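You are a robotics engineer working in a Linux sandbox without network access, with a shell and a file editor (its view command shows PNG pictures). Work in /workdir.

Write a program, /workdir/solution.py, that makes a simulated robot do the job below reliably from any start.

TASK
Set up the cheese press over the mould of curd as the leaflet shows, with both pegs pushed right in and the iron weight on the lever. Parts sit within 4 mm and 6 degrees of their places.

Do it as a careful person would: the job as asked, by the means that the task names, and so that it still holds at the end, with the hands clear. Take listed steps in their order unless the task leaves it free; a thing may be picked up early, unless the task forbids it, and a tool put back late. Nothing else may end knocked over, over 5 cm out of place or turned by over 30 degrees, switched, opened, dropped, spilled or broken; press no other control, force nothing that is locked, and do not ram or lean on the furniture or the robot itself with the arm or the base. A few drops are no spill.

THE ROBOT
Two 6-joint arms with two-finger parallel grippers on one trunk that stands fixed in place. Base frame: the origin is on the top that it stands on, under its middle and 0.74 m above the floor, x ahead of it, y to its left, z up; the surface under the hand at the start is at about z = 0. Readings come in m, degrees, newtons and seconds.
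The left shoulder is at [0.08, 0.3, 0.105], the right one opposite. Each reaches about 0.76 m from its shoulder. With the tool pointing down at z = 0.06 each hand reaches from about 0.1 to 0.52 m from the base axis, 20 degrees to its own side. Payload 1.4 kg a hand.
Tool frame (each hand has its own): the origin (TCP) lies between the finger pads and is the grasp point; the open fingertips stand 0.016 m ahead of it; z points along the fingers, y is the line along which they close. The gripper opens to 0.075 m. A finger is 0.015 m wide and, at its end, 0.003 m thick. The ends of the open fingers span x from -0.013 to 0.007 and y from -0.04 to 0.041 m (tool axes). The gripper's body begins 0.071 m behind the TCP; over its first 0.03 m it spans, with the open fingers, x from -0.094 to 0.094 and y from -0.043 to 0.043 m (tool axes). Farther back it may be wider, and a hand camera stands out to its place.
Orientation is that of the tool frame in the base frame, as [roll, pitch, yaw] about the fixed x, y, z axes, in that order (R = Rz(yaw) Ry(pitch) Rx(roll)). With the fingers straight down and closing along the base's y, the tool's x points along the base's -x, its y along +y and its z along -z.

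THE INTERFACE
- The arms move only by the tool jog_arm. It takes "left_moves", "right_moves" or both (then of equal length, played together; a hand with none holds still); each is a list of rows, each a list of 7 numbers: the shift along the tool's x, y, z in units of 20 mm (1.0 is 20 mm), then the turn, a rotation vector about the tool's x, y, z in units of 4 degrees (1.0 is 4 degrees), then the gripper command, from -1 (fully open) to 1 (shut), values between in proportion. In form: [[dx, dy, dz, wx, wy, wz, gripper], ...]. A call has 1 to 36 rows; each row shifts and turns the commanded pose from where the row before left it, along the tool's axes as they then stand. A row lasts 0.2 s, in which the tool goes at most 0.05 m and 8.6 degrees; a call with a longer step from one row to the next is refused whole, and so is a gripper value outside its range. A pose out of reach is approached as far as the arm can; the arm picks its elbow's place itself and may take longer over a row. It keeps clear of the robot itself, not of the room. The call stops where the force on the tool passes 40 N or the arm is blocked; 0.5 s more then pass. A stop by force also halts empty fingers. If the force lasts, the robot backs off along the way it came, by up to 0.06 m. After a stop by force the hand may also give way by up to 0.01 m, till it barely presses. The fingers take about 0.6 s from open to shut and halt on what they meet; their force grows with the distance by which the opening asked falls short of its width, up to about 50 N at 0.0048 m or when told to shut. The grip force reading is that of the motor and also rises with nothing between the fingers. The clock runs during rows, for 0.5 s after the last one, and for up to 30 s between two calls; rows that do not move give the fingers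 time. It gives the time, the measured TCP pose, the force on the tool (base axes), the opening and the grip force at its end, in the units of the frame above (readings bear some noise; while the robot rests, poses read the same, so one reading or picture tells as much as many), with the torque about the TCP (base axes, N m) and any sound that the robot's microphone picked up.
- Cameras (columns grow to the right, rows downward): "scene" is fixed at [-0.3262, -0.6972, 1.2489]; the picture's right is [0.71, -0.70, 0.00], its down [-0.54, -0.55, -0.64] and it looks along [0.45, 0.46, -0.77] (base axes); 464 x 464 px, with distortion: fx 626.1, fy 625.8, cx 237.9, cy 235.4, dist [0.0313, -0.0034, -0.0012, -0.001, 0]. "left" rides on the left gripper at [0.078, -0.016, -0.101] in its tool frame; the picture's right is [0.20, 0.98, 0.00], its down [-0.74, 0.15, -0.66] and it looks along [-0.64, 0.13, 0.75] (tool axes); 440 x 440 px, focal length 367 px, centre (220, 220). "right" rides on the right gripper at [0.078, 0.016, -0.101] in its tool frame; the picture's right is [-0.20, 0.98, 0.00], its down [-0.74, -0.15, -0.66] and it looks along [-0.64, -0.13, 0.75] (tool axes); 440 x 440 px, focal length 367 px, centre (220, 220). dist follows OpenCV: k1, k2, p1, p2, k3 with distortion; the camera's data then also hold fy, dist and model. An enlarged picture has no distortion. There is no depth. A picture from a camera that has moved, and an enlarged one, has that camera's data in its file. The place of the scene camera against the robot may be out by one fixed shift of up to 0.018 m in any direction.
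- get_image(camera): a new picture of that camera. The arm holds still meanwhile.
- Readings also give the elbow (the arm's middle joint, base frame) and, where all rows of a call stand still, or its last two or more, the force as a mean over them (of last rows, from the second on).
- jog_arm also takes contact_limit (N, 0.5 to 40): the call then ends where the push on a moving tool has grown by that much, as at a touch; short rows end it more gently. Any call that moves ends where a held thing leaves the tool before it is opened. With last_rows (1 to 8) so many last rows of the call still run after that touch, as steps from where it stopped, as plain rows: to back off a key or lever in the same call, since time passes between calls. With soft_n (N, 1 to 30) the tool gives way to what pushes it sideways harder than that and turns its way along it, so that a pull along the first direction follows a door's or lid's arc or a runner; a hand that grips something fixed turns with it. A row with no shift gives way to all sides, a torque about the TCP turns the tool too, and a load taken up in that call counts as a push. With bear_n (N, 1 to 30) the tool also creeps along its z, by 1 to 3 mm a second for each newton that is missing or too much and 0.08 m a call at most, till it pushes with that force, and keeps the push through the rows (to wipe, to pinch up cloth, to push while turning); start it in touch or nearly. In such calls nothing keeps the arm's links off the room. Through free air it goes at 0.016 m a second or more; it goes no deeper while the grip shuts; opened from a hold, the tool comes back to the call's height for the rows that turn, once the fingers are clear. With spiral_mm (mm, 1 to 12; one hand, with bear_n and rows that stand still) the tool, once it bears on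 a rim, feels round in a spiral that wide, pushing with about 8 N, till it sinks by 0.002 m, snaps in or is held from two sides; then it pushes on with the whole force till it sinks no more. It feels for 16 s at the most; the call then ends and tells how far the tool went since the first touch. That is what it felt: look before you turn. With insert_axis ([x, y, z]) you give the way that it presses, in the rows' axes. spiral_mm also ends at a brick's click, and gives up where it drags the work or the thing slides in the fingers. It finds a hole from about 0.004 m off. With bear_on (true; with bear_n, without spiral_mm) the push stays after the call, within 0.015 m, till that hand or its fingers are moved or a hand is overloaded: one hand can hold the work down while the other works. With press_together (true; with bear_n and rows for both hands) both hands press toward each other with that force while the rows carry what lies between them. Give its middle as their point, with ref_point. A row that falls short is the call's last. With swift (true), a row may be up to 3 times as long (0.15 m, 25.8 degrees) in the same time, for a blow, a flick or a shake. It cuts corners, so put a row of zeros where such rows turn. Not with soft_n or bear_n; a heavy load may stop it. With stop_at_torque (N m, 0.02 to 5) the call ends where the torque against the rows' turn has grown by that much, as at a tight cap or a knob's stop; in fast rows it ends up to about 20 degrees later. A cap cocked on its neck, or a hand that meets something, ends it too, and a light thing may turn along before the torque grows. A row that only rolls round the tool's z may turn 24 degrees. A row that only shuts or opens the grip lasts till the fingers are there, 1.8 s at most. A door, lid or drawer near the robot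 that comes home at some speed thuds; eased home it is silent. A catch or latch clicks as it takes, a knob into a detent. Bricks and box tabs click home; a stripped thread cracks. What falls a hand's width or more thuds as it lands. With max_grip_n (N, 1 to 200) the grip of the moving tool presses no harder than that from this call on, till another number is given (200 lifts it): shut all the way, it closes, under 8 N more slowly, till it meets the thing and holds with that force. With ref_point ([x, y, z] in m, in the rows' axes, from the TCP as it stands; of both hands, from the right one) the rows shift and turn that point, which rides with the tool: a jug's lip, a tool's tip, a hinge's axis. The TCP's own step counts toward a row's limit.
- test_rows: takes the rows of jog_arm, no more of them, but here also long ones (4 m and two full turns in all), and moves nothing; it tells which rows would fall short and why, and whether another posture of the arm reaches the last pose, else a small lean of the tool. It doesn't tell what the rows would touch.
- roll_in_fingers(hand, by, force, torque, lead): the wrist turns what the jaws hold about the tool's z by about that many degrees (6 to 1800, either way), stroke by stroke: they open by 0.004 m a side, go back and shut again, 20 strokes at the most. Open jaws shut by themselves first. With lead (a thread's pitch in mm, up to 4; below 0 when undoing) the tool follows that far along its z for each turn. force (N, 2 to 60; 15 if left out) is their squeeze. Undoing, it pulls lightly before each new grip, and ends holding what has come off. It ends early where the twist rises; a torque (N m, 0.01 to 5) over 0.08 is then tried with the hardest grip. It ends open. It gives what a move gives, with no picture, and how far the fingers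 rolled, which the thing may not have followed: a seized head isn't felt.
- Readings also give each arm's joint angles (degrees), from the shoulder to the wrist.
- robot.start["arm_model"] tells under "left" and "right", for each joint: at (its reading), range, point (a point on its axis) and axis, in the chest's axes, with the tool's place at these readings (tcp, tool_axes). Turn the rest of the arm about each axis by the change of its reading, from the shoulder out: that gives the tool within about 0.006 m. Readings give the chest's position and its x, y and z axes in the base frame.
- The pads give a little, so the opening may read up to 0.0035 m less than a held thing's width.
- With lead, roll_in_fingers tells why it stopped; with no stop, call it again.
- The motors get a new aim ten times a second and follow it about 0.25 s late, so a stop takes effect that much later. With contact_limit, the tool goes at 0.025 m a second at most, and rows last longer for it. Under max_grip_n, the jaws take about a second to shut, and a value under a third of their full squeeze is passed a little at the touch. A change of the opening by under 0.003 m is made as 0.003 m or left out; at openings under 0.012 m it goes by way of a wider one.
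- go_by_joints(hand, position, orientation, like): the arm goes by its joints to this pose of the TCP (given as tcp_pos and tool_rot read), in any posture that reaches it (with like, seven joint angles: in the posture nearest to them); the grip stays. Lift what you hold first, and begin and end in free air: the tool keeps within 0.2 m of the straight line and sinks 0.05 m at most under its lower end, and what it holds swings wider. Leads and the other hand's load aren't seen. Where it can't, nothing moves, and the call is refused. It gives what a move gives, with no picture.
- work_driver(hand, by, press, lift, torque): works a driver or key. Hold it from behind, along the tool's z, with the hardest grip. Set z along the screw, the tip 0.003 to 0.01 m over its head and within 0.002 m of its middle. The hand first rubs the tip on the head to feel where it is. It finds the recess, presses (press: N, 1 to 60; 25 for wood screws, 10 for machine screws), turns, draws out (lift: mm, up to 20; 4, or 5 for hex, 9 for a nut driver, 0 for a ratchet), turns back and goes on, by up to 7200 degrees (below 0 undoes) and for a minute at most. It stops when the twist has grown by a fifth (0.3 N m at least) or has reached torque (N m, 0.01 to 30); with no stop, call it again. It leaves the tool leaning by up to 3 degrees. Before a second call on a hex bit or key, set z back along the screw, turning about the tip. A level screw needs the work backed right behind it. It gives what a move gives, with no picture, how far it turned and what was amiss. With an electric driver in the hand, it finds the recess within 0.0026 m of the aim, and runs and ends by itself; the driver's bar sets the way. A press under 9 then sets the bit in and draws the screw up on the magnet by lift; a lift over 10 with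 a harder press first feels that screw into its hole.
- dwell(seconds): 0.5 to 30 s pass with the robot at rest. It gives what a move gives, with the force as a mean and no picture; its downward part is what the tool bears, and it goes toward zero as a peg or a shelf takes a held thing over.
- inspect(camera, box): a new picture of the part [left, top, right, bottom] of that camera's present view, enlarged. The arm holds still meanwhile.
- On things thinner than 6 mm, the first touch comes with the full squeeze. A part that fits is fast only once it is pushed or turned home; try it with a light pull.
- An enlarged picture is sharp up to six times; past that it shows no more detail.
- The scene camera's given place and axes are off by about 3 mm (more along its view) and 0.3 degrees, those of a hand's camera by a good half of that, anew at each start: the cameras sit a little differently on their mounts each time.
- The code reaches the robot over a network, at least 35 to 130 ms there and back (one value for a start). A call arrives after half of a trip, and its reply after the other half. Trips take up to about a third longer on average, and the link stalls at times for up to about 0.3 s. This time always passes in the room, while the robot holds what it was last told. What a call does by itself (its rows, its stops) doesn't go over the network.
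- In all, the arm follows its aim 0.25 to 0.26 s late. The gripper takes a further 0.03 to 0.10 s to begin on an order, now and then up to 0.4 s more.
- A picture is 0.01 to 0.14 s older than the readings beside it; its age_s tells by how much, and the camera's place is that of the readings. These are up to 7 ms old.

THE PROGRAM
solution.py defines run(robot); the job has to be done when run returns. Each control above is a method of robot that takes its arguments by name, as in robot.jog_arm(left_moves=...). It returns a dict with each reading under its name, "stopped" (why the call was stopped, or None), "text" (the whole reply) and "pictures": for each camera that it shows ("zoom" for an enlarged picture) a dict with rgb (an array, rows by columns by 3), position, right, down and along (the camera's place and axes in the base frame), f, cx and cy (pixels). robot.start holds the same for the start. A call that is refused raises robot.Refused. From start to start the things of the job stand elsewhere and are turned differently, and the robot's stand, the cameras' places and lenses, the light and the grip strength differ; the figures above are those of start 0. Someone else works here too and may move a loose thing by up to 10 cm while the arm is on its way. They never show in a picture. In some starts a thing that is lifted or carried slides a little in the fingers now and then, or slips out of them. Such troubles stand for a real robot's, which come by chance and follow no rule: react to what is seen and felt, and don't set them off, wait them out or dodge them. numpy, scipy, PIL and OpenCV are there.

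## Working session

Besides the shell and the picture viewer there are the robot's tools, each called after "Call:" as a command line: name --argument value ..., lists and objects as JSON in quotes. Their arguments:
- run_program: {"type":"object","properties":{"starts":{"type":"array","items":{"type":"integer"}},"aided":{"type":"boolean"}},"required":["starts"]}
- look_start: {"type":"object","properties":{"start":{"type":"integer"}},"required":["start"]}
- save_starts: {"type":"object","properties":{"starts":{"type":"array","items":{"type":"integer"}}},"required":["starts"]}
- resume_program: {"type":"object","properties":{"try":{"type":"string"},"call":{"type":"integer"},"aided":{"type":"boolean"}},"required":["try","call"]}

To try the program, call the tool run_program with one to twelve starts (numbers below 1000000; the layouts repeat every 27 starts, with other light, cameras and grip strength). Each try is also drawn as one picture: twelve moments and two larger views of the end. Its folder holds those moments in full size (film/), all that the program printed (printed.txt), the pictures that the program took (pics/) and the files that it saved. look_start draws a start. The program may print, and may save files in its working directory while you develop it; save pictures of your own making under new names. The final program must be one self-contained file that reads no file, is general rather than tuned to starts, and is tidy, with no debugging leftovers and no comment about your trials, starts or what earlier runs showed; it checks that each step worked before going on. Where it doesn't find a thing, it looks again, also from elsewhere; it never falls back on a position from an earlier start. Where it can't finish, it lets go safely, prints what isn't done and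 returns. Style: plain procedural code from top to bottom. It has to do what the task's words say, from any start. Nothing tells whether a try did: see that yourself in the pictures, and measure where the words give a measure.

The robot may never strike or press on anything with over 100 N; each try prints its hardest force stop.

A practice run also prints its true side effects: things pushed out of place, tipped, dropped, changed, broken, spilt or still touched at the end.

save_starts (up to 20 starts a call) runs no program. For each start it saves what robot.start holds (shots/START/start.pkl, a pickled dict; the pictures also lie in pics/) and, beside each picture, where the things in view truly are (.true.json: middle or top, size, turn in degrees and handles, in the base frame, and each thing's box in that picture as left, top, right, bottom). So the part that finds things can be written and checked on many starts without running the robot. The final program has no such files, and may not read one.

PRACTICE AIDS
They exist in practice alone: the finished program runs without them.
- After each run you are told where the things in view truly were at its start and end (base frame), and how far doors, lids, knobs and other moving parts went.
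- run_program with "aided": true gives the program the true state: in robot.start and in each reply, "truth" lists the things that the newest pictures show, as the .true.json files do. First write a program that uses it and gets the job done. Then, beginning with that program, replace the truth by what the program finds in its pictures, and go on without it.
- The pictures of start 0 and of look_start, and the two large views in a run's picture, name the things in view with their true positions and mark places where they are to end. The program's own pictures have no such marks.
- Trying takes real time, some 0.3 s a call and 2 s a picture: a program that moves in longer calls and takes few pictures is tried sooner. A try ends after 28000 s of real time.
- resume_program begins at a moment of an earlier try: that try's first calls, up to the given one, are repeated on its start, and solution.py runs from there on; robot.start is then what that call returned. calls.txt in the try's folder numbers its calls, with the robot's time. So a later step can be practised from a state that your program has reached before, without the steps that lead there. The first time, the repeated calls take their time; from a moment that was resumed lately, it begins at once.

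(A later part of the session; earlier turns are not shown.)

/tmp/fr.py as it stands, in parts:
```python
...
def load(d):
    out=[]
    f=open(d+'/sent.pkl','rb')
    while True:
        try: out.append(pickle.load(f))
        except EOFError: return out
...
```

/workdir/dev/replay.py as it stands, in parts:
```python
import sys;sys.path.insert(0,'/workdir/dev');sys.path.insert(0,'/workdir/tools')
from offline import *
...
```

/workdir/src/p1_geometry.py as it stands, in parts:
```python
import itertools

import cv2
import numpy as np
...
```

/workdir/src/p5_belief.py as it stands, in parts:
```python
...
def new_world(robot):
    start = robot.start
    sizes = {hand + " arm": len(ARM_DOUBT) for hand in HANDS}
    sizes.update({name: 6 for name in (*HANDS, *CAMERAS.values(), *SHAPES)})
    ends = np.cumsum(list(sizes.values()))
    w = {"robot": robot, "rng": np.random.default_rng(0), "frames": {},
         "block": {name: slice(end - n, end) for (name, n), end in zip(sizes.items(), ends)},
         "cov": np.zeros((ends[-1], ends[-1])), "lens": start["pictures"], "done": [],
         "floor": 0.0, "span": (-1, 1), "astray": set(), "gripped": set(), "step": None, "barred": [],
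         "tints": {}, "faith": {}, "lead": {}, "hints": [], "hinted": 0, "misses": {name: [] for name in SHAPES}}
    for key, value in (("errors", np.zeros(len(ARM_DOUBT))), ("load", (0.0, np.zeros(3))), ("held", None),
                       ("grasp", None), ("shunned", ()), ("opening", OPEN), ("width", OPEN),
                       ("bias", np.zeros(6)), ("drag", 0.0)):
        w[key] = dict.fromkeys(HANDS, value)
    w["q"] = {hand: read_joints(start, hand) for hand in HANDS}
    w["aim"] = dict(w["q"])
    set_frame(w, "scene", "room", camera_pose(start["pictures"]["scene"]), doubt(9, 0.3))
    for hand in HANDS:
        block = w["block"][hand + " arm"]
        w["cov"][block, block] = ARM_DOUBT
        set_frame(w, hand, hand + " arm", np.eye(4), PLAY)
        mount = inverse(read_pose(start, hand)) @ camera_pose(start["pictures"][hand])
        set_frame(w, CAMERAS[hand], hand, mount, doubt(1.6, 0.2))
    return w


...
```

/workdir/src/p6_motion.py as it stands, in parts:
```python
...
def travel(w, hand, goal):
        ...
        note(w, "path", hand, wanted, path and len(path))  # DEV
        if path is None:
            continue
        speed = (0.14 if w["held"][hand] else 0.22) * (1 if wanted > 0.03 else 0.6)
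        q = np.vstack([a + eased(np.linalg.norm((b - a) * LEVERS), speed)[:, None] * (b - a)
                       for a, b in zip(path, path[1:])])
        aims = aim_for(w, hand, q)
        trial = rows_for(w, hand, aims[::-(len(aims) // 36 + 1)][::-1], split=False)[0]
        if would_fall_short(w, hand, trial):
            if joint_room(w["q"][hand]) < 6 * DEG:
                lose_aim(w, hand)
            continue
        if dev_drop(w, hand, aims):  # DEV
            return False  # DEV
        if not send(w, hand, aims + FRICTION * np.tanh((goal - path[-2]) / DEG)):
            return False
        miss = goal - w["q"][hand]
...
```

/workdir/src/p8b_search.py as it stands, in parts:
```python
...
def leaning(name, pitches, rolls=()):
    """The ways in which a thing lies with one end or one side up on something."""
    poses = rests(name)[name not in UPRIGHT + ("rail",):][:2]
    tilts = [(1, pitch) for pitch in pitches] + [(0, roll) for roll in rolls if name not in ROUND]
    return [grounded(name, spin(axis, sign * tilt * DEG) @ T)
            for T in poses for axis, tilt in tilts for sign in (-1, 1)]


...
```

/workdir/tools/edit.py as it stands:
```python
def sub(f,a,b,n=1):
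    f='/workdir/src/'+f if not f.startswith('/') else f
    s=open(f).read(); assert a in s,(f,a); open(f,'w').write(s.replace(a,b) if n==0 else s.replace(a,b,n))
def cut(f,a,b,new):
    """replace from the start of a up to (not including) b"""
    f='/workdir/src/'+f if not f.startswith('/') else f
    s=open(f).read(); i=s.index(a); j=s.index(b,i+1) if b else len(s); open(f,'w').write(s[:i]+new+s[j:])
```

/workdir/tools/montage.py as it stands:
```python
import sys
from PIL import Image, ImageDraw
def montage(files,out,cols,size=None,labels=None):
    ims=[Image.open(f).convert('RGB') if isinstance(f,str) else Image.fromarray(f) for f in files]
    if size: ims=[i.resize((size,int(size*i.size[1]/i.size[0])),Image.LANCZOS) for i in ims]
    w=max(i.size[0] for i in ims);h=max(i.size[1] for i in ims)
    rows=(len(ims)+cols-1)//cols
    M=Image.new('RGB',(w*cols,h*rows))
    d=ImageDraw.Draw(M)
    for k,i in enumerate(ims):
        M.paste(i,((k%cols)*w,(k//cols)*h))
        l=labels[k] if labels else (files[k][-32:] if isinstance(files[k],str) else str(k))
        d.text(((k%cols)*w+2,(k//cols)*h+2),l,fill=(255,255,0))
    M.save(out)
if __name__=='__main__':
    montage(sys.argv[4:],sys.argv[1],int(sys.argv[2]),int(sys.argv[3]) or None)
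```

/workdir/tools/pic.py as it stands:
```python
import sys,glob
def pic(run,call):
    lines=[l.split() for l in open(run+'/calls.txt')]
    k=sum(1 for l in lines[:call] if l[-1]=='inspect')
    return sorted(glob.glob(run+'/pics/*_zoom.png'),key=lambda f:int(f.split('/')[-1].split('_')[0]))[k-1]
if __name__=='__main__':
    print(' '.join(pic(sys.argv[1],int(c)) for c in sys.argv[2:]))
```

```bash
cd /workdir && export OMP_NUM_THREADS=1 OPENBLAS_NUM_THREADS=1 && sed -i 's/\btrial = rows_for/some_rows = rows_for/; s/would_fall_short(w, hand, trial)/would_fall_short(w, hand, some_rows)/' src/p6_motion.py && sed -i 's/\btrial\b/version/g' src/p8b_search.py && python3 - <<'E'
import sys; sys.path.insert(0,'/workdir/tools')
from edit import sub,cut
sub('p1_geometry.py','''import itertools

import cv2''','''"""Sets up the cheese press as its leaflet shows.

All that is known lives in one dict, w: the poses of the things, the hands and the cameras, and how
doubtful they are. Each picture corrects them by fitting the edges of the things' shapes. Each part
is picked up, lined up over its seat while the other hand's camera watches, eased in and checked.
"""
import itertools

import cv2''')
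sub('p5_belief.py','''    w = {"robot": robot, "rng"''','''    w = {"robot": robot, "reply": start, "rng"''')
E
python3 tools/build.py final; python3 tools/lint.py solution.py; awk 'length>120{print FILENAME":"FNR": "length}' solution.py; grep -n "trial" solution.py; python3 -c "
import pickle,importlib.util
s=importlib.util.spec_from_file_location('s','solution.py');m=importlib.util.module_from_spec(s);s.loader.exec_module(m)
st=pickle.load(open('shots/0/start.pkl','rb'));w=m.new_world(type('R',(),{'start':st}));print(w['reply']['clock'],len(m.leaning('rail',[45,68],[30])))"
mkdir -p bak/src_0945 && cp src/*.py bak/src_0945/ && cp solution.py bak/final_A.py
```

```text
undefined send refusal
undefined run trouble
unused: ['run']
solution.py:724: 121
solution.py:1755: 123
solution.py:1879: 123
0.0 12
```

Call:
run_program --starts '[200,201,202,203,204,205]' --aided false

```text
start 200: the program ran to its end; ended at 1807 s after 1174 calls; force stops 0; side effects: none; picture: runs/034_start200/film.png
truly, at the start (base frame, m): cheese press base middle [0.282, -0.163, 0.027], turned 123.0 degrees; whey dish middle [0.249, 0.126, 0.009], turned -6.0 degrees; cheese mould middle [0.418, 0.093, 0.036], turned 151.0 degrees; round follower middle [0.315, 0.288, 0.019], turned 64.0 degrees; drilled post middle [0.645, -0.305, 0.119], turned 21.0 degrees; plain post middle [0.562, -0.535, 0.119], turned 75.0 degrees; guide rail middle [0.282, -0.573, 0.008], turned 160.0 degrees; square ram middle [0.458, -0.55, 0.047], turned -90.0 degrees; press lever middle [0.488, -0.15, 0.038], turned -90.0 degrees; iron weight middle [0.475, 0.237, 0.017], turned 13.0 degrees; long peg middle [0.332, -0.4, 0.03], turned -90.0 degrees; short peg middle [0.311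, -0.46, 0.031], turned -90.0 degrees; leaflet middle [0.661, 0.169, 0.133], turned -86.0 degrees
truly, at the end (base frame, m): cheese press base middle [0.282, -0.163, 0.027], turned 123.0 degrees; whey dish middle [0.31, -0.209, 0.055], turned -42.0 degrees; cheese mould middle [0.311, -0.209, 0.086], turned 112.0 degrees; round follower middle [0.312, -0.209, 0.117], turned -16.0 degrees; drilled post middle [0.353, -0.271, 0.136], turned 124.0 degrees; plain post middle [0.271, -0.146, 0.136], turned 123.0 degrees; guide rail middle [0.282, -0.573, 0.008], turned 160.0 degrees; square ram middle [0.458, -0.55, 0.047], turned -90.0 degrees; press lever middle [0.488, -0.15, 0.038], turned -90.0 degrees; iron weight middle [0.475, 0.237, 0.017], turned 13.0 degrees; short peg middle [0.311, -0.46, 0.031], turned -90.0 degrees
Not done: long peg, rail, ram, lever, short peg, weight

start 201: the program ran to its end; ended at 1417 s after 1119 calls; force stops 0; side effects: none; picture: runs/034_start201/film.png
truly, at the start (base frame, m): cheese press base middle [0.371, 0.14, 0.027], turned -84.0 degrees; whey dish middle [0.181, 0.131, 0.009], turned -55.0 degrees; cheese mould middle [0.255, 0.402, 0.036], turned -1.0 degrees; round follower middle [0.303, 0.511, 0.019], turned 168.0 degrees; drilled post middle [0.56, 0.179, 0.119], turned 21.0 degrees; plain post middle [0.597, -0.213, 0.119], turned 55.0 degrees; guide rail middle [0.128, -0.075, 0.008], turned 117.0 degrees; square ram middle [0.458, -0.25, 0.047], turned -90.0 degrees; press lever middle [0.488, 0.15, 0.038], turned -90.0 degrees; iron weight middle [0.403, 0.567, 0.017], turned 149.0 degrees; long peg middle [0.332, -0.1, 0.03], turned -90.0 degrees; short peg middle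 [0.311, -0.16, 0.031], turned -90.0 degrees; leaflet middle [0.662, 0.435, 0.133], turned -91.0 degrees
truly, at the end (base frame, m): cheese press base middle [0.317, 0.118, 0.027], turned -116.0 degrees; whey dish middle [0.34, 0.167, 0.055], turned -68.0 degrees; cheese mould middle [0.341, 0.168, 0.086], turned -41.0 degrees; round follower middle [0.341, 0.167, 0.117], turned 108.0 degrees; drilled post middle [0.373, 0.235, 0.137], turned 64.0 degrees; plain post middle [0.308, 0.1, 0.136], turned 64.0 degrees; guide rail middle [0.34, 0.167, 0.174], turned -116.0 degrees; square ram middle [0.34, 0.168, 0.179], turned 64.0 degrees; press lever middle [0.316, 0.115, 0.239], turned -116.0 degrees; long peg middle [0.349, 0.247, 0.031], turned -115.0 degrees; short peg middle [0.367, 0.237, 0.234], turned -116.0 degrees
The press is set up.

start 202: the program ran to its end; ended at 1725 s after 1260 calls; force stops 0; side effects: none; picture: runs/034_start202/film.png
truly, at the start (base frame, m): cheese press base middle [0.378, 0.238, 0.027], turned -90.0 degrees; whey dish middle [0.204, 0.194, 0.009], turned 81.0 degrees; cheese mould middle [0.45, 0.541, 0.036], turned -116.0 degrees; round follower middle [0.087, 0.605, 0.019], turned -86.0 degrees; drilled post middle [0.606, 0.098, 0.119], turned 177.0 degrees; plain post middle [0.649, -0.134, 0.119], turned -93.0 degrees; guide rail middle [0.211, -0.139, 0.008], turned -87.0 degrees; press lever middle [0.488, 0.25, 0.038], turned -90.0 degrees; iron weight middle [0.346, 0.506, 0.017], turned 159.0 degrees; long peg middle [0.332, 0.0, 0.03], turned -90.0 degrees; leaflet middle [0.651, 0.385, 0.133], turned -95.0 degrees; comb frame middle [0.403, -0.716, 0.056], turned -90.0 degrees
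truly, at the end (base frame, m): cheese press base middle [0.378, 0.238, 0.027], turned -90.0 degrees; whey dish middle [0.377, 0.293, 0.055], turned 54.0 degrees; cheese mould middle [0.377, 0.292, 0.086], turned -142.0 degrees; round follower middle [0.377, 0.292, 0.117], turned -165.0 degrees; drilled post middle [0.378, 0.368, 0.137], turned 90.0 degrees; plain post middle [0.378, 0.218, 0.136], turned -90.0 degrees; guide rail middle [0.378, 0.293, 0.174], turned 90.0 degrees; square ram middle [0.379, 0.293, 0.179], turned -90.0 degrees; press lever middle [0.378, 0.236, 0.239], turned -90.0 degrees; iron weight middle [0.377, 0.097, 0.257], turned 98.0 degrees; long peg middle [0.352, 0.369, 0.031], turned -91.0 degrees; short peg middle [0.372, 0.367, 0.234], turned -90.0 degrees; leaflet middle [0.651, 0.385, 0.133], turned -95.0 degrees
The press is set up.

start 203: the program ran to its end; ended at 1914 s after 1254 calls; force stops 0; side effects: none; picture: runs/034_start203/film.png
truly, at the start (base frame, m): cheese press base middle [0.314, -0.283, 0.027], turned -92.0 degrees; whey dish middle [0.057, -0.121, 0.009], turned -12.0 degrees; cheese mould middle [0.332, 0.012, 0.036], turned 143.0 degrees; round follower middle [0.169, 0.009, 0.019], turned -2.0 degrees; drilled post middle [0.171, -0.232, 0.119], turned -134.0 degrees; plain post middle [0.554, -0.494, 0.119], turned 62.0 degrees; guide rail middle [0.245, -0.657, 0.008], turned -27.0 degrees; press lever middle [0.438, -0.25, 0.038], turned -90.0 degrees; iron weight middle [0.374, 0.138, 0.017], turned -69.0 degrees; short peg middle [0.261, -0.56, 0.031], turned -90.0 degrees; leaflet middle [0.595, -0.038, 0.133], turned -87.0 degrees
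truly, at the end (base frame, m): cheese press base middle [0.314, -0.283, 0.027], turned -92.0 degrees; whey dish middle [0.317, -0.229, 0.055], turned 29.0 degrees; cheese mould middle [0.316, -0.228, 0.086], turned 75.0 degrees; round follower middle [0.316, -0.229, 0.117], turned -32.0 degrees; drilled post middle [0.319, -0.155, 0.137], turned -92.0 degrees; plain post middle [0.313, -0.304, 0.136], turned 87.0 degrees; guide rail middle [0.317, -0.23, 0.174], turned -92.0 degrees; square ram middle [0.317, -0.23, 0.179], turned -3.0 degrees; press lever middle [0.314, -0.288, 0.239], turned -92.0 degrees; iron weight middle [0.308, -0.427, 0.257], turned -159.0 degrees; long peg middle [0.293, -0.152, 0.031], turned -93.0 degrees; short peg middle [0.313, -0.156, 0.234], turned -92.0 degrees
The press is set up.

start 204: the program ran to its end; ended at 1676 s after 1229 calls; force stops 0; side effects: none; picture: runs/034_start204/film.png
truly, at the start (base frame, m): cheese press base middle [0.372, -0.218, 0.027], turned -90.0 degrees; whey dish middle [0.122, -0.104, 0.009], turned -63.0 degrees; cheese mould middle [0.408, 0.018, 0.036], turned 12.0 degrees; round follower middle [0.209, 0.123, 0.019], turned 116.0 degrees; drilled post middle [0.198, -0.378, 0.119], turned 170.0 degrees; plain post middle [0.544, -0.517, 0.119], turned -27.0 degrees; guide rail middle [0.289, -0.688, 0.008], turned 42.0 degrees; square ram middle [0.458, -0.65, 0.047], turned -90.0 degrees; press lever middle [0.488, -0.25, 0.038], turned -90.0 degrees; iron weight middle [0.44, 0.155, 0.017], turned 155.0 degrees; long peg middle [0.332, -0.5, 0.03], turned -90.0 degrees; short peg middle [0.311, -0.56, 0.031], turned -90.0 degrees; leaflet middle [0.646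, 0.043, 0.133], turned -84.0 degrees
truly, at the end (base frame, m): cheese press base middle [0.372, -0.218, 0.027], turned -90.0 degrees; whey dish middle [0.372, -0.163, 0.055], turned 176.0 degrees; cheese mould middle [0.371, -0.163, 0.086], turned 2.0 degrees; round follower middle [0.372, -0.163, 0.117], turned 97.0 degrees; drilled post middle [0.372, -0.089, 0.137], turned -90.0 degrees; plain post middle [0.372, -0.238, 0.136], turned 90.0 degrees; guide rail middle [0.372, -0.164, 0.174], turned 90.0 degrees; square ram middle [0.372, -0.164, 0.179], turned -90.0 degrees; press lever middle [0.372, -0.222, 0.239], turned -90.0 degrees; iron weight middle [0.372, -0.361, 0.257], turned 91.0 degrees; long peg middle [0.345, -0.088, 0.031], turned -90.0 degrees; short peg middle [0.365, -0.09, 0.234], turned -90.0 degrees
The press is set up.

start 205: the program ran to its end; ended at 1695 s after 1246 calls; force stops 0; side effects: none; picture: runs/034_start205/film.png
truly, at the start (base frame, m): cheese press base middle [0.36, 0.149, 0.027], turned -94.0 degrees; whey dish middle [0.195, 0.294, 0.009], turned 115.0 degrees; cheese mould middle [0.339, 0.437, 0.036], turned -36.0 degrees; round follower middle [0.136, 0.468, 0.019], turned -17.0 degrees; drilled post middle [0.567, -0.25, 0.119], turned -90.0 degrees; plain post middle [0.6, 0.073, 0.119], turned -60.0 degrees; guide rail middle [0.148, 0.024, 0.008], turned 133.0 degrees; square ram middle [0.458, -0.25, 0.047], turned -90.0 degrees; press lever middle [0.488, 0.15, 0.038], turned -90.0 degrees; iron weight middle [0.443, 0.566, 0.017], turned -103.0 degrees; long peg middle [0.332, -0.1, 0.03], turned -90.0 degrees; short peg middle [0.311, -0.16, 0.031], turned -90.0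 degrees; leaflet middle [0.661, 0.405, 0.133], turned -87.0 degrees
truly, at the end (base frame, m): cheese press base middle [0.319, 0.177, 0.027], turned 73.0 degrees; whey dish middle [0.302, 0.125, 0.055], turned 95.0 degrees; cheese mould middle [0.303, 0.124, 0.086], turned -97.0 degrees; round follower middle [0.303, 0.124, 0.117], turned -131.0 degrees; drilled post middle [0.281, 0.053, 0.137], turned 73.0 degrees; plain post middle [0.324, 0.196, 0.136], turned -107.0 degrees; guide rail middle [0.302, 0.125, 0.174], turned -107.0 degrees; square ram middle [0.302, 0.125, 0.179], turned -106.0 degrees; press lever middle [0.319, 0.18, 0.239], turned 73.0 degrees; iron weight middle [0.358, 0.313, 0.257], turned -136.0 degrees; long peg middle [0.306, 0.045, 0.031], turned 73.0 degrees; short peg middle [0.287, 0.052, 0.234], turned 69.0 degrees; leaflet middle [0.661, 0.405, 0.133], turned -87.0 degrees
The press is set up.
```

```bash
cd /workdir; ls runs/034_start200 runs/034_start200/film; tail -3 runs/034_start200/calls.txt; ls runs/034_start201/pics | tail -5
```

```text
runs/034_start200:
calls.txt
film
film.png
pics
printed.txt
solution.py

runs/034_start200/film:
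00_0s.png
01_51s.png
02_95s.png
03_152s.png
04_269s.png
05_391s.png
06_616s.png
07_811s.png
08_1000s.png
09_1260s.png
10_1472s.png
11_1807s.png
1172 1801.7 s test_rows
1173 1806.7 s jog_arm
1174 1806.8 s inspect
993_zoom.png
996_zoom.json
996_zoom.png
997_zoom.json
997_zoom.png
```

View /workdir/runs/034_start200/film.png

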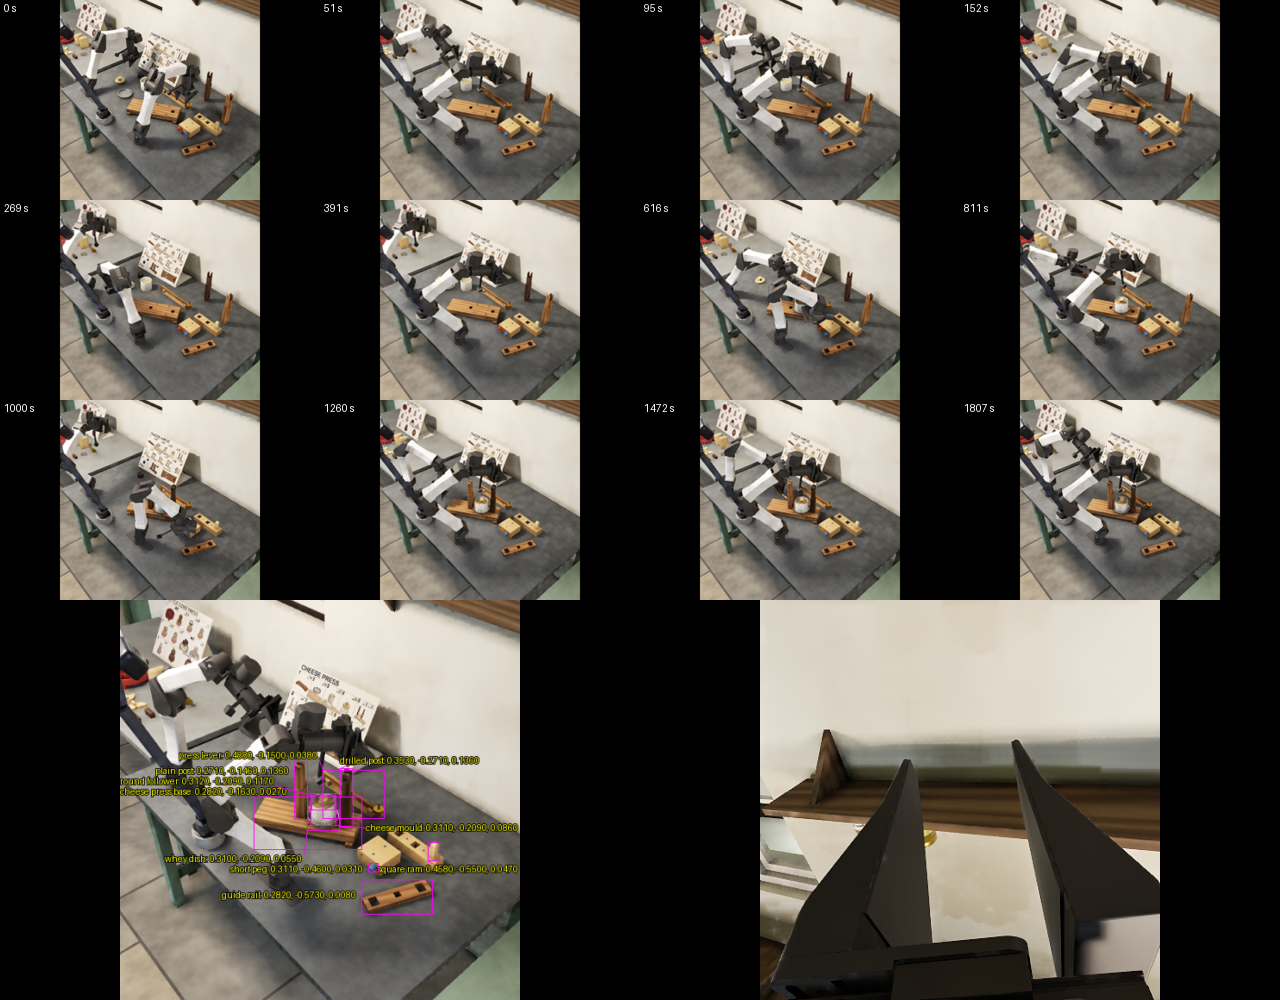

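```bash
cd /workdir && awk '$2+0>985 && $2+0<1270' runs/034_start200/calls.txt | awk '{k=substr($4,1,1); printf "%s%s@%d ", k,$1,$2}' | cut -c1-2600; head -3 runs/034_start200/calls.txt; grep -c . runs/034_start200/calls.txt
```

```text
j723@986 i724@986 j725@988 j726@989 j727@990 j728@990 j729@991 j730@992 j731@993 j732@995 j733@996 j734@997 j735@999 j736@1002 i737@1002 t738@1004 j739@1012 j740@1016 i741@1016 i742@1016 t743@1018 j744@1025 i745@1025 i746@1025 j747@1027 j748@1028 i749@1028 j750@1029 j751@1030 j752@1031 j753@1032 j754@1033 j755@1034 j756@1035 j757@1035 j758@1036 j759@1037 j760@1039 j761@1040 j762@1042 j763@1045 j764@1046 i765@1046 t766@1053 j767@1061 j768@1062 i769@1062 i770@1075 t771@1088 j772@1093 i773@1093 i774@1094 j775@1097 j776@1098 j777@1099 j778@1100 j779@1101 j780@1101 j781@1103 j782@1104 j783@1107 i784@1107 i785@1107 t786@1125 j787@1128 i788@1128 i789@1128 j790@1130 j791@1131 j792@1132 j793@1132 i794@1133 j795@1134 j796@1135 j797@1136 j798@1138 j799@1139 j800@1141 j801@1142 i802@1142 i803@1143 t804@1156 j805@1163 i806@1163 i807@1163 j808@1166 j809@1167 j810@1167 j811@1168 j812@1170 j813@1170 j814@1171 j815@1172 j816@1173 j817@1175 j818@1178 i819@1178 i820@1178 t821@1196 j822@1197 i823@1197 i824@1198 j825@1200 j826@1201 j827@1201 j828@1202 i829@1202 j830@1204 j831@1205 j832@1206 j833@1208 j834@1209 j835@1210 j836@1211 j837@1213 i838@1213 i839@1213 t840@1226 j841@1228 i842@1228 i843@1229 j844@1232 j845@1232 j846@1233 j847@1235 j848@1235 j849@1236 j850@1237 j851@1238 j852@1240 j853@1243 i854@1243 i855@1243 t856@1260 j857@1262 i858@1262 i859@1262 j860@1264 j861@1265 i862@1265 j863@1267 j864@1268 j865@1269 
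1 4.4 s jog_arm
2 8.9 s jog_arm
3 9.0 s test_rows
1174
```

```bash
cd /workdir && python3 tools/montage.py v/a.png 5 250 $(python3 tools/pic.py runs/034_start200 724 737 741 745 746 749 765 769 773 774 784 785 788 794 802 806 819 823 838 858)
```

```text
(no output)
```

View /workdir/v/a.png

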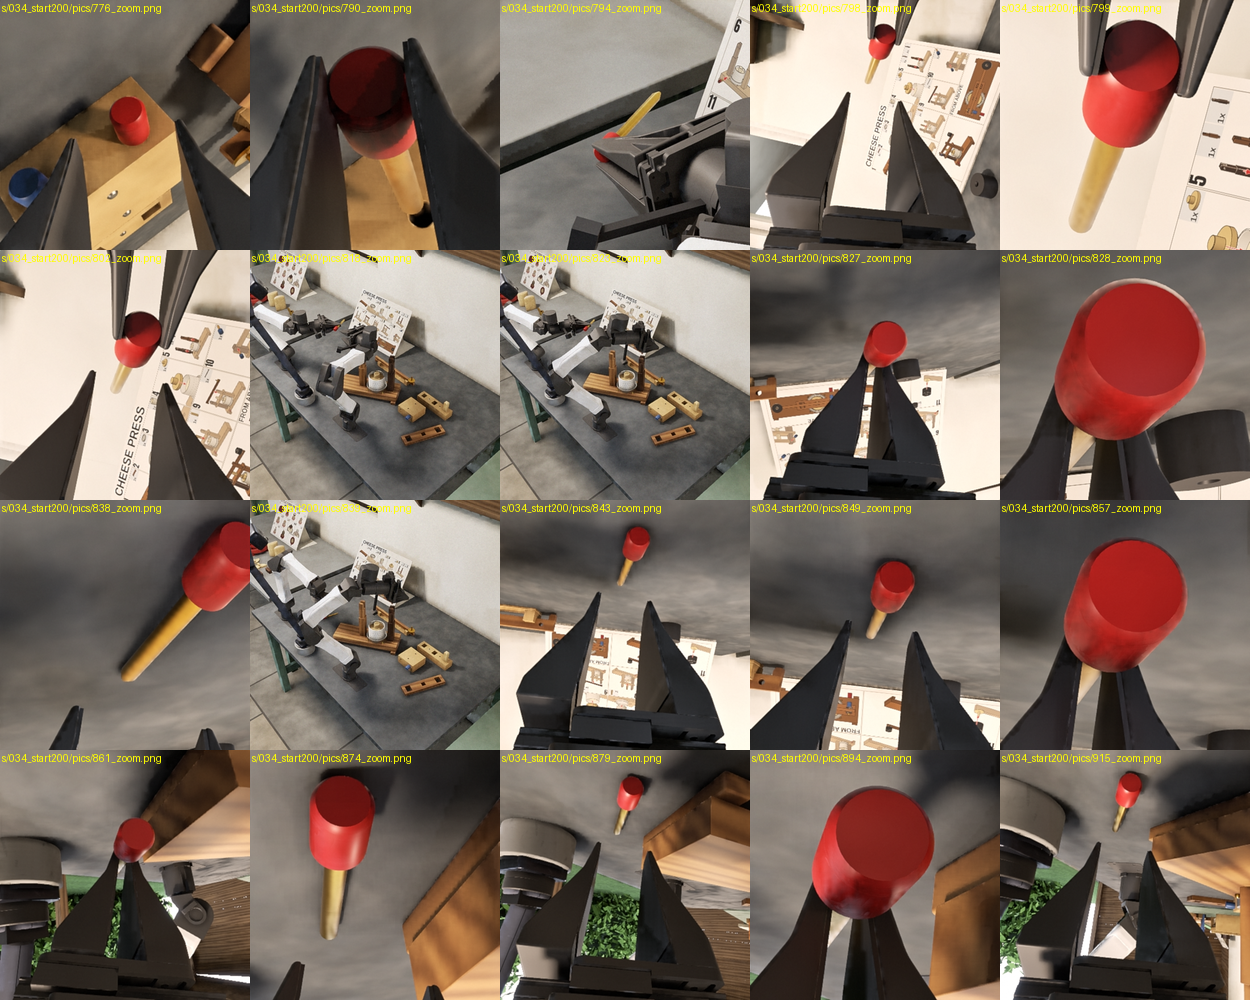

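```bash
cd /workdir && grep -a "SITE\|long peg" runs/031_start65/log.txt | grep -a "SITE\|ROUTE\|HAND\|SET\|PUT\|FINISH\|TAKE" | cut -c1-7,14-150; sed -n '/^def lead_doubt/,$p' src/p8_plans.py
```

```text
 145.2 SITE [ 277.3 -158.2] 124 54.77 [26.   3.7  2.1  4.7  7.1  2.   3.4  1.9  1.9  1.9]
 145.2 SITE [242.8 -68.2] 169 37.93 [5.  3.7 2.1 4.3 5.4 1.9 2.  1.9 1.9 1.9]
 145.2 SITE [252.7 -90.4] 171 37.94 [5.  3.7 2.1 4.3 5.5 1.9 2.  1.9 1.9 1.9]
 702.5 ROUTE long peg 0.51 0.05 0
 702.5 TAKE long peg right [ -0.   -7.6 -20.8] [ 0.5  0.  -0.9] 2
 748.1 ROUTE long peg 0.53 0 0
 748.1 TAKE long peg right [  2.3  -8.5 -19.4] [ 0.4  0.2 -0.9] 0
 781.0 SET DOWN long peg right [226.9 156.1   8.7]
 812.4 ROUTE long peg 1.42 0 0
 812.4 TAKE long peg left [-10.6   0.  -15.7] [ 0.3  0.3 -0.9] 0
 853.7 ROUTE long peg 2.69 0 0
 853.7 PUT IN long peg left [ 0.3 -0.6 -0.7] [ 33.1  23.4 115.3   3.3  69.1 109.8]
def lead_doubt(w, name, point, meets, slack=0.7):
    """The spread of a point against what it meets (room axes), less some along its way in."""
    T = where(w, name)
    across = T[:3, :3] @ (np.eye(3) - slack * np.outer(way_in(name), way_in(name))) @ adjoint(shift(*-np.array(point)))[:3]
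    return across @ relative(w, meets, name)[2] @ across.T


def is_entered(w, name):
    left, aside = off_line(w, name)
    return -0.01 < left < SEATS[name][2] and aside < 0.007


def is_home(w, name):
    """Whether a part lies in its seat. The lever has play at its pin and rests on the ram."""
    off = inverse(seat_of(w, name)) @ where(w, name)
    far = np.linalg.norm(apply(off, MIDDLE[name]) - MIDDLE[name])
    loose = name == "lever"
    return (not holder_of(w, name) and far < (0.007 if loose else 0.002 if "peg" in name else 0.0032)
            and off[2, 2] > np.cos((7 if loose else 4) * DEG))


def freeing(w, name):
    """The shift that frees a thing from where it lies."""
    T = where(w, name)
    if name == w["step"] and is_entered(w, name):
        return before_seat(w, name, SEATS[name][2] + 0.012)[:3, 3] - T[:3, 3]
    if "peg" in name and "peg block" in w["frames"]:
        local = inverse(where(w, "peg block")) @ T
        tip = apply(local, (0, 0, SEATS[name][2]))
        if (abs(tip - MIDDLE["peg block"]) < (0.05, 0.046, 0.018)).all():
            return -where(w, "peg block")[:3, 1] * (tip[1] + 0.053 * np.sign(local[1, 2]))
    return UP * (0.042 if name == "ram" else 0.03)


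def way_out_of(w, name, drawn=0):
    by = freeing(w, name)
    return [moved(where(w, name), a) for a in np.linspace(drawn * unit(by), by, 3)]


def way_into(w, name, left=0):
    return [before_seat(w, name, a) for a in np.linspace(left, SEATS[name][2] + 0.012, 3)]


def levelling_grasps(w, hand, count):
    """Grasps that hold the lever level, each with the room that it takes."""
    lever = where(w, "lever")
    grasps = sliding_grasps(w, "lever", lever, seat_of(w, "lever"), [hand], count)
    for grasp in grasps:
        tools = with_backs(lever @ grasp["G"][None], [grasp["back"]])
        grasp["balls"] = swept(w, hand, "lever", [grasp["row"]], tools)[0]
        own_side = SIDE[hand] * (tools[0][0] - lever @ PIVOT)[1, 3]
        grasp["value"] *= np.clip(1 + own_side / 0.15, 0.25, 1)
    return grasps


def company_for(w, hand, name):
    """For the short peg, the other hand has to hold the lever."""
    return levelling_grasps(w, OTHER[hand], 24) if name == "short peg" else None


def plan_slide(w, name, start, goal, shares=(0.5, 0.2)):
    """The first grasp for sliding a peg to a goal, in one go or more, and how far it slides."""
    plan = dict((sliding_grasps(w, name, start, goal) + [{"value": 0}])[0], share=1)
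    for k, share in enumerate(shares):
        if plan["value"] < 1.2 * share:
            middle = between(start, goal, share)
            first = plan_slide(w, name, start, middle, ())
            value = 0.7 * min(first["value"], plan_slide(w, name, middle, goal, shares[:k])["value"])
            if value > plan["value"]:
                plan = dict(first, value=value, share=share)
    return plan


def plan_step(w, name):
    """The best route of a part to its seat. The long peg may be gripped anew half way out or in."""
    company = {hand: company_for(w, hand, name) for hand in HANDS}
    outs, ins = [(0, {"value": 9})], [(0, {"value": 9})]
    if name == "long peg":
        ins.append((HALF_WAY, plan_slide(w, name, before_seat(w, name, HALF_WAY), seat_of(w, name))))
        drawn = np.linalg.norm(freeing(w, name)) - 0.039
        if not holder_of(w, name) and drawn > 0.01:
            outs.append((drawn, plan_slide(w, name, where(w, name), way_out_of(w, name, drawn)[0])))
    routes = []
    for (drawn, draw), (left, finish) in itertools.product(outs, ins):
        if min(draw["value"], finish["value"]) > 0 and all(route["value"] < 1 for route in routes):
            route = plan_route(w, name, way_out_of(w, name, drawn), way_into(w, name, left), company)
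            if route:
                value = min(route["value"], 2 * draw["value"], 2 * finish["value"])
                routes.append(dict(route, value=value * 0.8 ** np.count_nonzero([drawn, left]),
                                   drawn=drawn, draw=draw, left=left))
    return max(routes, key=lambda route: route["value"], default=None)


def best_grip(w, name):
    firsts = first_grasps(w, name, way_out_of(w, name)).values()
    return max(0, *((first["score"] * GRASPS[name]["merit"]).max() for first in firsts))


def pushes(w, name, count):
    """Free straight pushes on the foot of a thing: where each starts and ends, and the thing's pose then."""
    T, rng = where(w, name), w["rng"]
    own, others = obstacles([(name, T)]), obstacles(things(w, name))
    balls, middle = placed(T, part_balls(name)), apply(T, MIDDLE[name])
    flat = (balls[:, :3] - middle) * [1, 1, 0]
    feet = balls[:, :3] + np.outer(0.006 - balls[:, 3], UP)
    feet, free = feet[feet[:, 2] < feet[:, 2].min() + 0.012], min(room_to_things(balls[None], others)[0], 0.003)
    for foot, side in zip(feet[rng.integers(len(feet), size=count)], rng.integers(4, size=count)):
        way = apply(spin(2, side * np.pi / 2 + side % 2 * rng.uniform(-0.5, 0.5)), np.linalg.svd(flat)[2][0])
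        if any(way @ barred > 0.8 for barred in w["barred"]):
            continue
        line = np.c_[foot - np.outer(np.arange(0, 0.4, 0.002), way), np.zeros(200)]
        touch = line[np.argmax(room_to_things(line[:, None], own) > 0.004), :3]
        step, motions = way * rng.uniform(0.025, 0.11) / 6, [np.eye(4)]
        for k in range(6):
            at = touch + k * step
            arm = (at - apply(motions[-1], middle)) * [1, 1, 0]
            turn = np.cross(arm, step)[2] / (arm @ arm + 0.8 * flat.var(0).sum())
            motions.append(shift(*at + step) @ spin(2, turn) @ shift(*-at) @ motions[-1])
        if motions[-1][0, 0] > 0.6 and room_to_things(placed(np.array(motions), balls), others).min() > free - 0.002:
            yield touch - 0.008 * way, touch + 6 * step, motions[-1] @ T


def plan_shove(w, name):
    """A push with shut fingers to where a thing can be gripped: the hand, its poses, and the thing's."""
    plans, rng = [], w["rng"]
    for (start, end, after), hand in itertools.product(list(pushes(w, name, 150)), HANDS):
        tools = spin(2, rng.uniform(0, 7, 150)) @ spin(1, rng.uniform(2, np.pi, 150)) @ spin(2, rng.uniform(0, 7, 150))
        way = np.array([moved(tools @ shift(z=-0.016), tip) for tip in (start + 0.04 * UP, start, (start + end) / 2, end)])
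        score = reach_score(w, hand, way).min(0)
        way, score = way[:, score > 0][:, :30], score[score > 0][:30]
        for T, but in zip(way if len(score) else [], (None, None, name, name)):
            space = dict(space_for(w, hand, but, alone=True), balls=closing_balls(hand, 0, 0), nimble=NIMBLE)
            score = np.minimum(score, (room(space, reading_for(w, hand, T, 1)) - 0.002) / 0.016)
        if len(score) and score.max() > 0 and not w["held"][hand]:
            plans.append((score.max(), hand, way[:, score.argmax()], after))

    def worth(plan):
        grip = best_grip(dict(w, frames={**w["frames"], name: ("room", plan[3])}), name)
        return all_told(plan[0], grip + 0.1 / (1 + 3 * gap(plan[3], shift(0.3))[0]))

    plans.sort(key=lambda plan: -plan[0] * rng.uniform(0.3, 1))
    return max(plans[:16], key=worth, default=None)


def hardness(score):
    return 1 / (np.maximum(score, 0) + 0.04)


def step_hardness(w, name, site, firsts):
    """About how hard a step would be with the base at this site."""
    w = dict(w, frames=dict(w["frames"], base=("room", site)))
    for earlier in list(SEATS)[:list(SEATS).index(name)]:
        w["frames"][earlier] = ("room", seat_of(w, earlier))
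    costs = []
    for hand in HANDS:
        last = ratings(w, hand, name, way_into(w, name), company=company_for(w, hand, name))
        ending = hardness(last["score"] * GRASPS[name]["merit"])
        costs.append((hardness(firsts[hand]["score"]) + ending).min())
        costs.append(min(hardness(first["score"]).min() for first in firsts.values()) + ending.min()
                     + (3 if "peg" in name else 1.5))
    return min(costs)


def better_sites(w):
    """Routes for the base to sites where the arms can build the press with more ease."""
    here = {"station": where(w, "base"), "cost": 0}
    routes = routes_to_table(w, "base", way_out_of(w, "base"), 6000)
    for route in routes:
        far, turn = gap(here["station"], route["station"])
        route["cost"] = 6 + hardness(route["value"]) + 4 * far + 0.3 * turn
    routes.sort(key=lambda route: route["cost"])
    for name, count in (("long peg", 110), ("lever", 45), ("weight", 34), ("rail", 26), ("short peg", 20),
                        ("plain post", 10), ("drilled post", 8), ("ram", 6), ("mould", 4), ("dish", 4)):
        firsts = first_grasps(w, name, way_out_of(w, name, HALF_WAY if name == "long peg" else 0))
        routes = routes[:count]
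        for route in [here] + routes:
            cost = step_hardness(w, name, route["station"], firsts)
            route["cost"] += cost
            route.setdefault("costs", []).append(cost)  # DEV
        routes.sort(key=lambda route: route["cost"])
    for route in [here] + routes[:2]:  # DEV
        note(w, "SITE", route["station"][:2, 3] / MM, round(to_twist(route["station"])[5] / DEG), route["cost"], np.array(route["costs"]))  # DEV
    return [route for route in routes if route["cost"] < here["cost"]]
```

```bash
cd /workdir && cat dev/layouts.py | cut -c1-200; sed -n '/^def things/,/^def /p' src/p5_belief.py | head -14
```

```text
import sys;sys.path.insert(0,'/workdir/dev')
from truth import *
import pickle,time,json,glob
np.set_printoptions(precision=1,suppress=True,linewidth=160)
def layout(s):
    T={}
    for k in (s,s+27):
      for f in glob.glob(f'/workdir/shots/{k}/pics/*.true.json'):
        j=json.load(open(f))
        for t in (j if isinstance(j,list) else j['things']): T[t['name']]=t
    P=true_poses(list(T.values()))
    if 'peg block' not in P:
        c=P['lever'][:3,3]*[1,1,0]-[.03,.4,0];Z=spin(2,-np.pi/2)
        P.update({'rack':shift(c[0],c[1]+0.07,0)@Z,'peg block':shift(c[0]-.111,c[1]+.12,0)@Z,'cradle':shift(c[0]+.03,c[1]+.4,0)@Z})
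    P.setdefault('weight',shift(.33,.4,0))
    c=P['peg block'][:3,3]-[-.111,.12,0]
    P.setdefault('ram',shift(c[0],c[1],.004))
    P.setdefault('long peg',P['peg block']@shift(-.03,-.0448,.03)@spin(0,-np.pi/2))
    P.setdefault('short peg',P['peg block']@shift(.03,-.0448,.03)@spin(0,-np.pi/2))
    return P
def world(s):
    st=pickle.load(open(f'/workdir/shots/{s}/start.pkl','rb'));w=new_world(type('R',(),{'start':st}))
    for n,T in layout(s%27).items():
        set_frame(w,n,'room',T,doubt(1,.3))
    for h in HANDS: w['q'][h]=PARK
    return w
def things(w, *but):
    return [(name, where(w, name)) for name in SHAPES if name in w["frames"] and name not in but]


# ---------------------------------------------------------------- looking

def scenery(w, viewer, *but):
```

```bash
cd /workdir && awk '$2+0>140 && $2+0<470' runs/034_start200/calls.txt | awk '{k=substr($4,1,1); printf "%s%s@%d ", k,$1,$2}' | cut -c1-2400; awk '$1+0>140 && $1+0<260' runs/031_start65/log.txt | grep -a -v "BAD\|weigh \|   fit \|confirm\|path \|arrived\|TRUTH" | cut -c1-7,14-110 | head -24
```

```text
j148@144 t149@145 j150@151 i151@151 i152@152 t153@153 j154@155 i155@155 i156@155 i157@185 t158@186 j159@191 t160@192 j161@197 i162@197 i163@197 j164@199 i165@199 j166@200 j167@202 j168@203 j169@205 i170@205 i171@206 t172@206 j173@207 i174@207 i175@207 j176@209 j177@210 i178@210 j179@212 j180@213 j181@214 j182@215 j183@217 i184@217 i185@218 t186@218 j187@219 i188@219 i189@220 j190@222 i191@222 j192@223 j193@224 j194@225 j195@226 j196@229 i197@229 i198@229 t199@230 j200@231 i201@231 i202@232 j203@234 i204@234 j205@235 j206@236 j207@237 j208@238 j209@239 j210@242 i211@242 i212@242 t213@242 j214@243 i215@244 i216@244 j217@246 j218@247 i219@247 j220@248 j221@249 j222@250 j223@251 j224@252 j225@255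 i226@255 i227@255 t228@256 j229@264 j230@264 i231@265 i232@265 i233@266 i234@266 i235@266 i236@267 i237@267 i238@268 i239@268 i240@269 i241@271 i242@272 i243@273 i244@278 i245@280 i246@282 i247@282 i248@282 i249@283 i250@288 i251@290 i252@295 i253@307 i254@315 j255@324 t256@324 j257@332 j258@333 i259@334 i260@334 i261@334 i262@335 i263@335 i264@336 i265@336 i266@339 i267@340 i268@341 i269@345 t270@347 j271@352 i272@352 i273@353 t274@354 j275@356 i276@356 i277@357 t278@357 j279@362 t280@363 j281@370 i282@370 i283@371 t284@372 j285@374 i286@374 i287@375 j288@380 t289@381 j290@389 j291@390 t292@390 j293@396 i294@396 i295@396 i296@396 i297@397 i298@397 i299@397 i300@398 i301@398 i302@399 i303@400 i304@400 i305@401 i306@404 i307@405 i308@407 i309@414 i310@420 t311@425 j312@432 i313@433 i314@433 i315@433 i316@434 i317@434 t318@435 j319@441 t320@442 j321@448 i322@448 i323@449 t324@450 j325@453 i326@453 i327@454 t328@454 j329@461 t330@462 j331@469 
 141.5 watch left ['base'] 40 3.37 [0.7 0.7 0.7]
 145.2 SITE [ 277.3 -158.2] 124 54.77 [26.   3.7  2.1  4.7  7.1  2.   3.4  1.9  1.9  1.9]
 145.2 SITE [242.8 -68.2] 169 37.93 [5.  3.7 2.1 4.3 5.4 1.9 2.  1.9 1.9 1.9]
 145.2 SITE [252.7 -90.4] 171 37.94 [5.  3.7 2.1 4.3 5.5 1.9 2.  1.9 1.9 1.9]
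 145.2 TAKE base right [22.3 34.  54.8] [ 0.1 -0.1 -1. ] 1
 192.2 at grasp 0.45 [ 1.6 -0.2 -0.1  0.1 -0.  -0.3] [-0.6  0.7  0.2]
 193.8 at grasp 0.2 [-0.7  0.8  0.3  0.1  0.1  0.1] [-0.3  0.1 -1.2]
 195.9 at grasp 0 [ 4.   1.2 -5.8  0.3  1.   0.5] [  1.3  -1.  -11.4]
 195.9 BLOCKED True 7.15
 199.6 TAKE base right [22.3 34.  54.8] [ 0.1 -0.1 -1. ] 1
 204.0 at grasp 0.45 [ 1.5  0.8 -0.9 -0.2 -0.3  0. ] [ 0.   0.4 -0.6]
 205.7 at grasp 0.2 [-0.3  0.9  0.3  0.2 -0.2 -0.2] [ 0.3 -0.  -0.5]
 207.8 at grasp 0 [ 3.6  1.6 -5.4  0.1  1.6  0.1] [  2.2  -1.3 -11.7]
 207.8 BLOCKED True 6.67
 211.5 TAKE base right [23.3 34.  54.7] [ 0.1 -0.1 -1. ] 1
 223.1 at grasp 0.45 [-0.   0.4  0.8  0.2  0.   0.3] [ 0.5 -0.2 -0.1]
 224.7 at grasp 0.2 [ 0.3 -0.3  0.1 -0.1  0.1 -0.1] [ 0.4 -0.3 -0.9]
 225.9 at grasp 0 [ 4.6  1.3 -9.6 -0.6  1.6 -1.1] [ 1.3 -0.7 -8.8]
 225.9 BLOCKED True 10.69
 229.6 TAKE base right [22.3 34.  54.8] [ 0.1 -0.1 -1. ] 1
 240.5 at grasp 0.45 [ 2.3  0.1  0.6  0.  -0.2  0. ] [-0.   0.3  1. ]
 242.2 at grasp 0.2 [ 0.3  0.5  0.4 -0.4  0.2 -0. ] [0.1 0.6 0.8]
 245.1 at grasp 0 [ 0.9  0.9 -3.1  0.2  0.3  0.4] [ 2.1 -1.5 -9.7]
 247.3 closed 43.7 51.1
```

```bash
cd /workdir && python3 tools/montage.py v/a.png 3 400 $(python3 tools/pic.py runs/034_start200 165 178 191 204 219 226); for d in runs/02[3-9]_* runs/03[0-3]*; do grep -a -A12 "TAKE base" $d/log.txt | grep -a "TAKE base\|at grasp 0 \|closed\|BLOCKED" | cut -c14-90 | sed 's/  */ /g' | tr '\n' ' ' | sed 's/TAKE base/\n  /g; s/at grasp 0//g' | awk -v d=${d#runs/} 'NF{print d, $0}' | cut -c1-150; done
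```

```text
023_start11    right [23.3 34. 54.7] [ 0.1 -0.1 -1. ] 1 BLOCKED False 
023_start11    right [23.3 34. 54.7] [ 0.1 -0.1 -1. ] 1 BLOCKED False 
023_start11    right [22.3 34. 54.8] [ 0.1 -0.1 -1. ] 1 closed 43.6 50.9 
023_start33    right [23.3 34. 54.7] [ 0. 0.2 -1. ] 0 closed 43.6 60.0 
024_start1    left [ 20.5 -34. 55. ] [ 0. 0. -1.] 0 closed 43.5 59.0 
024_start12    left [ 19.5 -34. 55. ] [-0. -0. -1.] 1 
024_start12    left [ 19.5 -34. 55. ] [-0. -0. -1.] 1 BLOCKED False 
024_start12    left [ 16.7 -34. 54.7] [ 0. -0.2 -1. ] 0 
024_start7    right [16.7 34. 54.7] [ 0.2 -0. -1. ] 0 
025_start0    left [ 23.3 -34. 54.7] [ 0. -0.2 -1. ] 0 BLOCKED False 
025_start0    left [ 23.3 -34. 54.7] [ 0. -0.2 -1. ] 0 closed 43.7 50.1 
025_start10    right [ 19.5 -34. 55. ] [ 0. 0. -1.] 0 
025_start33    right [ 23.3 -34. 54.7] [ 0. 0.2 -1. ] 0 closed 43.6 60.6 
025_start9    right [23.3 34. 54.7] [ 0. 0.2 -1. ] 0 
026_start16    left [ 19.5 -34. 55. ] [-0. -0. -1.] 0 
026_start9    right [19.5 34. 55. ] [ 0. -0. -1.] 0  [-0.6 -0.8 1.9 0.3 -0.1 -0.1] [-0.1 -0.1 0.9] closed 43.7 52.1 
027_start1    left [ 20.5 -34. 55. ] [ 0. -0. -1.] 0  [ 0.4 -0.3 0.6 0.1 0.3 0.1] [ 0. -0. -2.4] closed 43.5 59.1 
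028_start34    right [19.5 34. 55. ] [-0. -0. -1.] 0  [ 1.1 -0.2 -0. 0.1 0.2 0.4] [ 1.1 0.7 -2.9] closed 43.5 56.3 
028_start39    left [ 16.7 -34. 54.7] [ 0. -0.2 -1. ] 0 
028_start39    left [ 16.7 -34. 54.7] [ 0. -0.2 -1. ] 0  [ 0.3 0.5 -0.6 -0.1 -0.1 -0.1] [-0. -0.1 -2.6] 
028_start57    left [ 16.7 -34. 54.7] [ 0.1 -0.1 -1. ] 0 
028_start57    left [ 16.7 -34. 54.7] [ 0.1 -0.1 -1. ] 0 
029_start21    left [23.3 34. 54.7] [-0. -0.2 -1. ] 0 
029_start34    right [ 16.7 -34. 54.7] [ 0.2 -0. -1. ] 0 
030_start24    right [ 19.5 -34. 55. ] [ 0. -0. -1.] 1  [ 3. 0. -6.2 0.1 1. -0.1] [ 0.3 0.2 -11.4] 
030_start24    right [ 19.5 -34. 55. ] [-0. -0. -1.] 1  [-0.5 0.3 -0.7 0.1 -0.3 -0. ] [-0.1 -0.6 -2.3] closed 43.6 49.9 
030_start60    right [ 23.3 -34. 54.7] [ 0. 0.2 -1. ] 0  [-0.1 0.5 -0.5 0.1 -0.1 -0.1] [ 0.1 0.3 -3.8] 
030_start61    right [ 22.3 -34. 54.8] [-0.2 0. -1. ] 1  [ 3.4 -0.8 -4. -0.2 0.6 -0.3] [-0.1 1.1 -8. ] BLOCKED True 5.32 
030_start61    right [ 22.3 -34. 54.8] [-0.2 0. -1. ] 1  [ 3.7 0.4 -3.3 -0.7 0.9 -0.3] [ -0.1 0.7 -11. ] BLOCKED True 4.97 
030_start61    right [17.7 34. 54.8] [ 0.2 -0. -1. ] 0  [ 0.5 0.4 -0. -0.4 0.3 -0.1] [-0. 0.7 -5.4] closed 43.6 55.9 
031_start58    right [ 23.3 -34. 54.7] [ 0. 0.2 -1. ] 0 
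031_start61    right [19.5 34. 55. ] [-0. 0. -1.] 0  [ 0.2 -0.9 -0.3 0. -0. -0.1] [-0.1 0.4 -2.7] closed 43.6 56.0 
031_start63    right [20.5 34. 55. ] [-0. -0. -1.] 0 
031_start65    right [22.3 34. 54.8] [ 0.1 -0.1 -1. ] 1  [ 4. 1.2 -5.8 0.3 1. 0.5] [ 1.3 -1. -11.4] BLOCKED True 7.15 
031_start65    right [22.3 34. 54.8] [ 0.1 -0.1 -1. ] 1  [ 3.6 1.6 -5.4 0.1 1.6 0.1] [ 2.2 -1.3 -11.7] BLOCKED True 6.67 
031_start65    right [23.3 34. 54.7] [ 0.1 -0.1 -1. ] 1  [ 4.6 1.3 -9.6 -0.6 1.6 -1.1] [ 1.3 -0.7 -8.8] BLOCKED True 10.69 
031_start65    right [22.3 34. 54.8] [ 0.1 -0.1 -1. ] 1  [ 0.9 0.9 -3.1 0.2 0.3 0.4] [ 2.1 -1.5 -9.7] closed 43.7 51.1 
031_start70    left [ 19.5 -34. 55. ] [-0. -0. -1.] 0 
032_start75    left [23.3 34. 54.7] [-0. -0.2 -1. ] 0  [-0.3 0.4 1.2 -0. 0.1 -0.1] [-0.1 -0. 0.6] closed 43.7 50.6 
032_start88    right [17.7 34. 54.8] [ 0.2 -0. -1. ] 0  [ 1.2 -1.6 -1.3 0.5 0.5 -0.1] [ 2.3 0.3 -8.2] closed 43.7 55.7 
```

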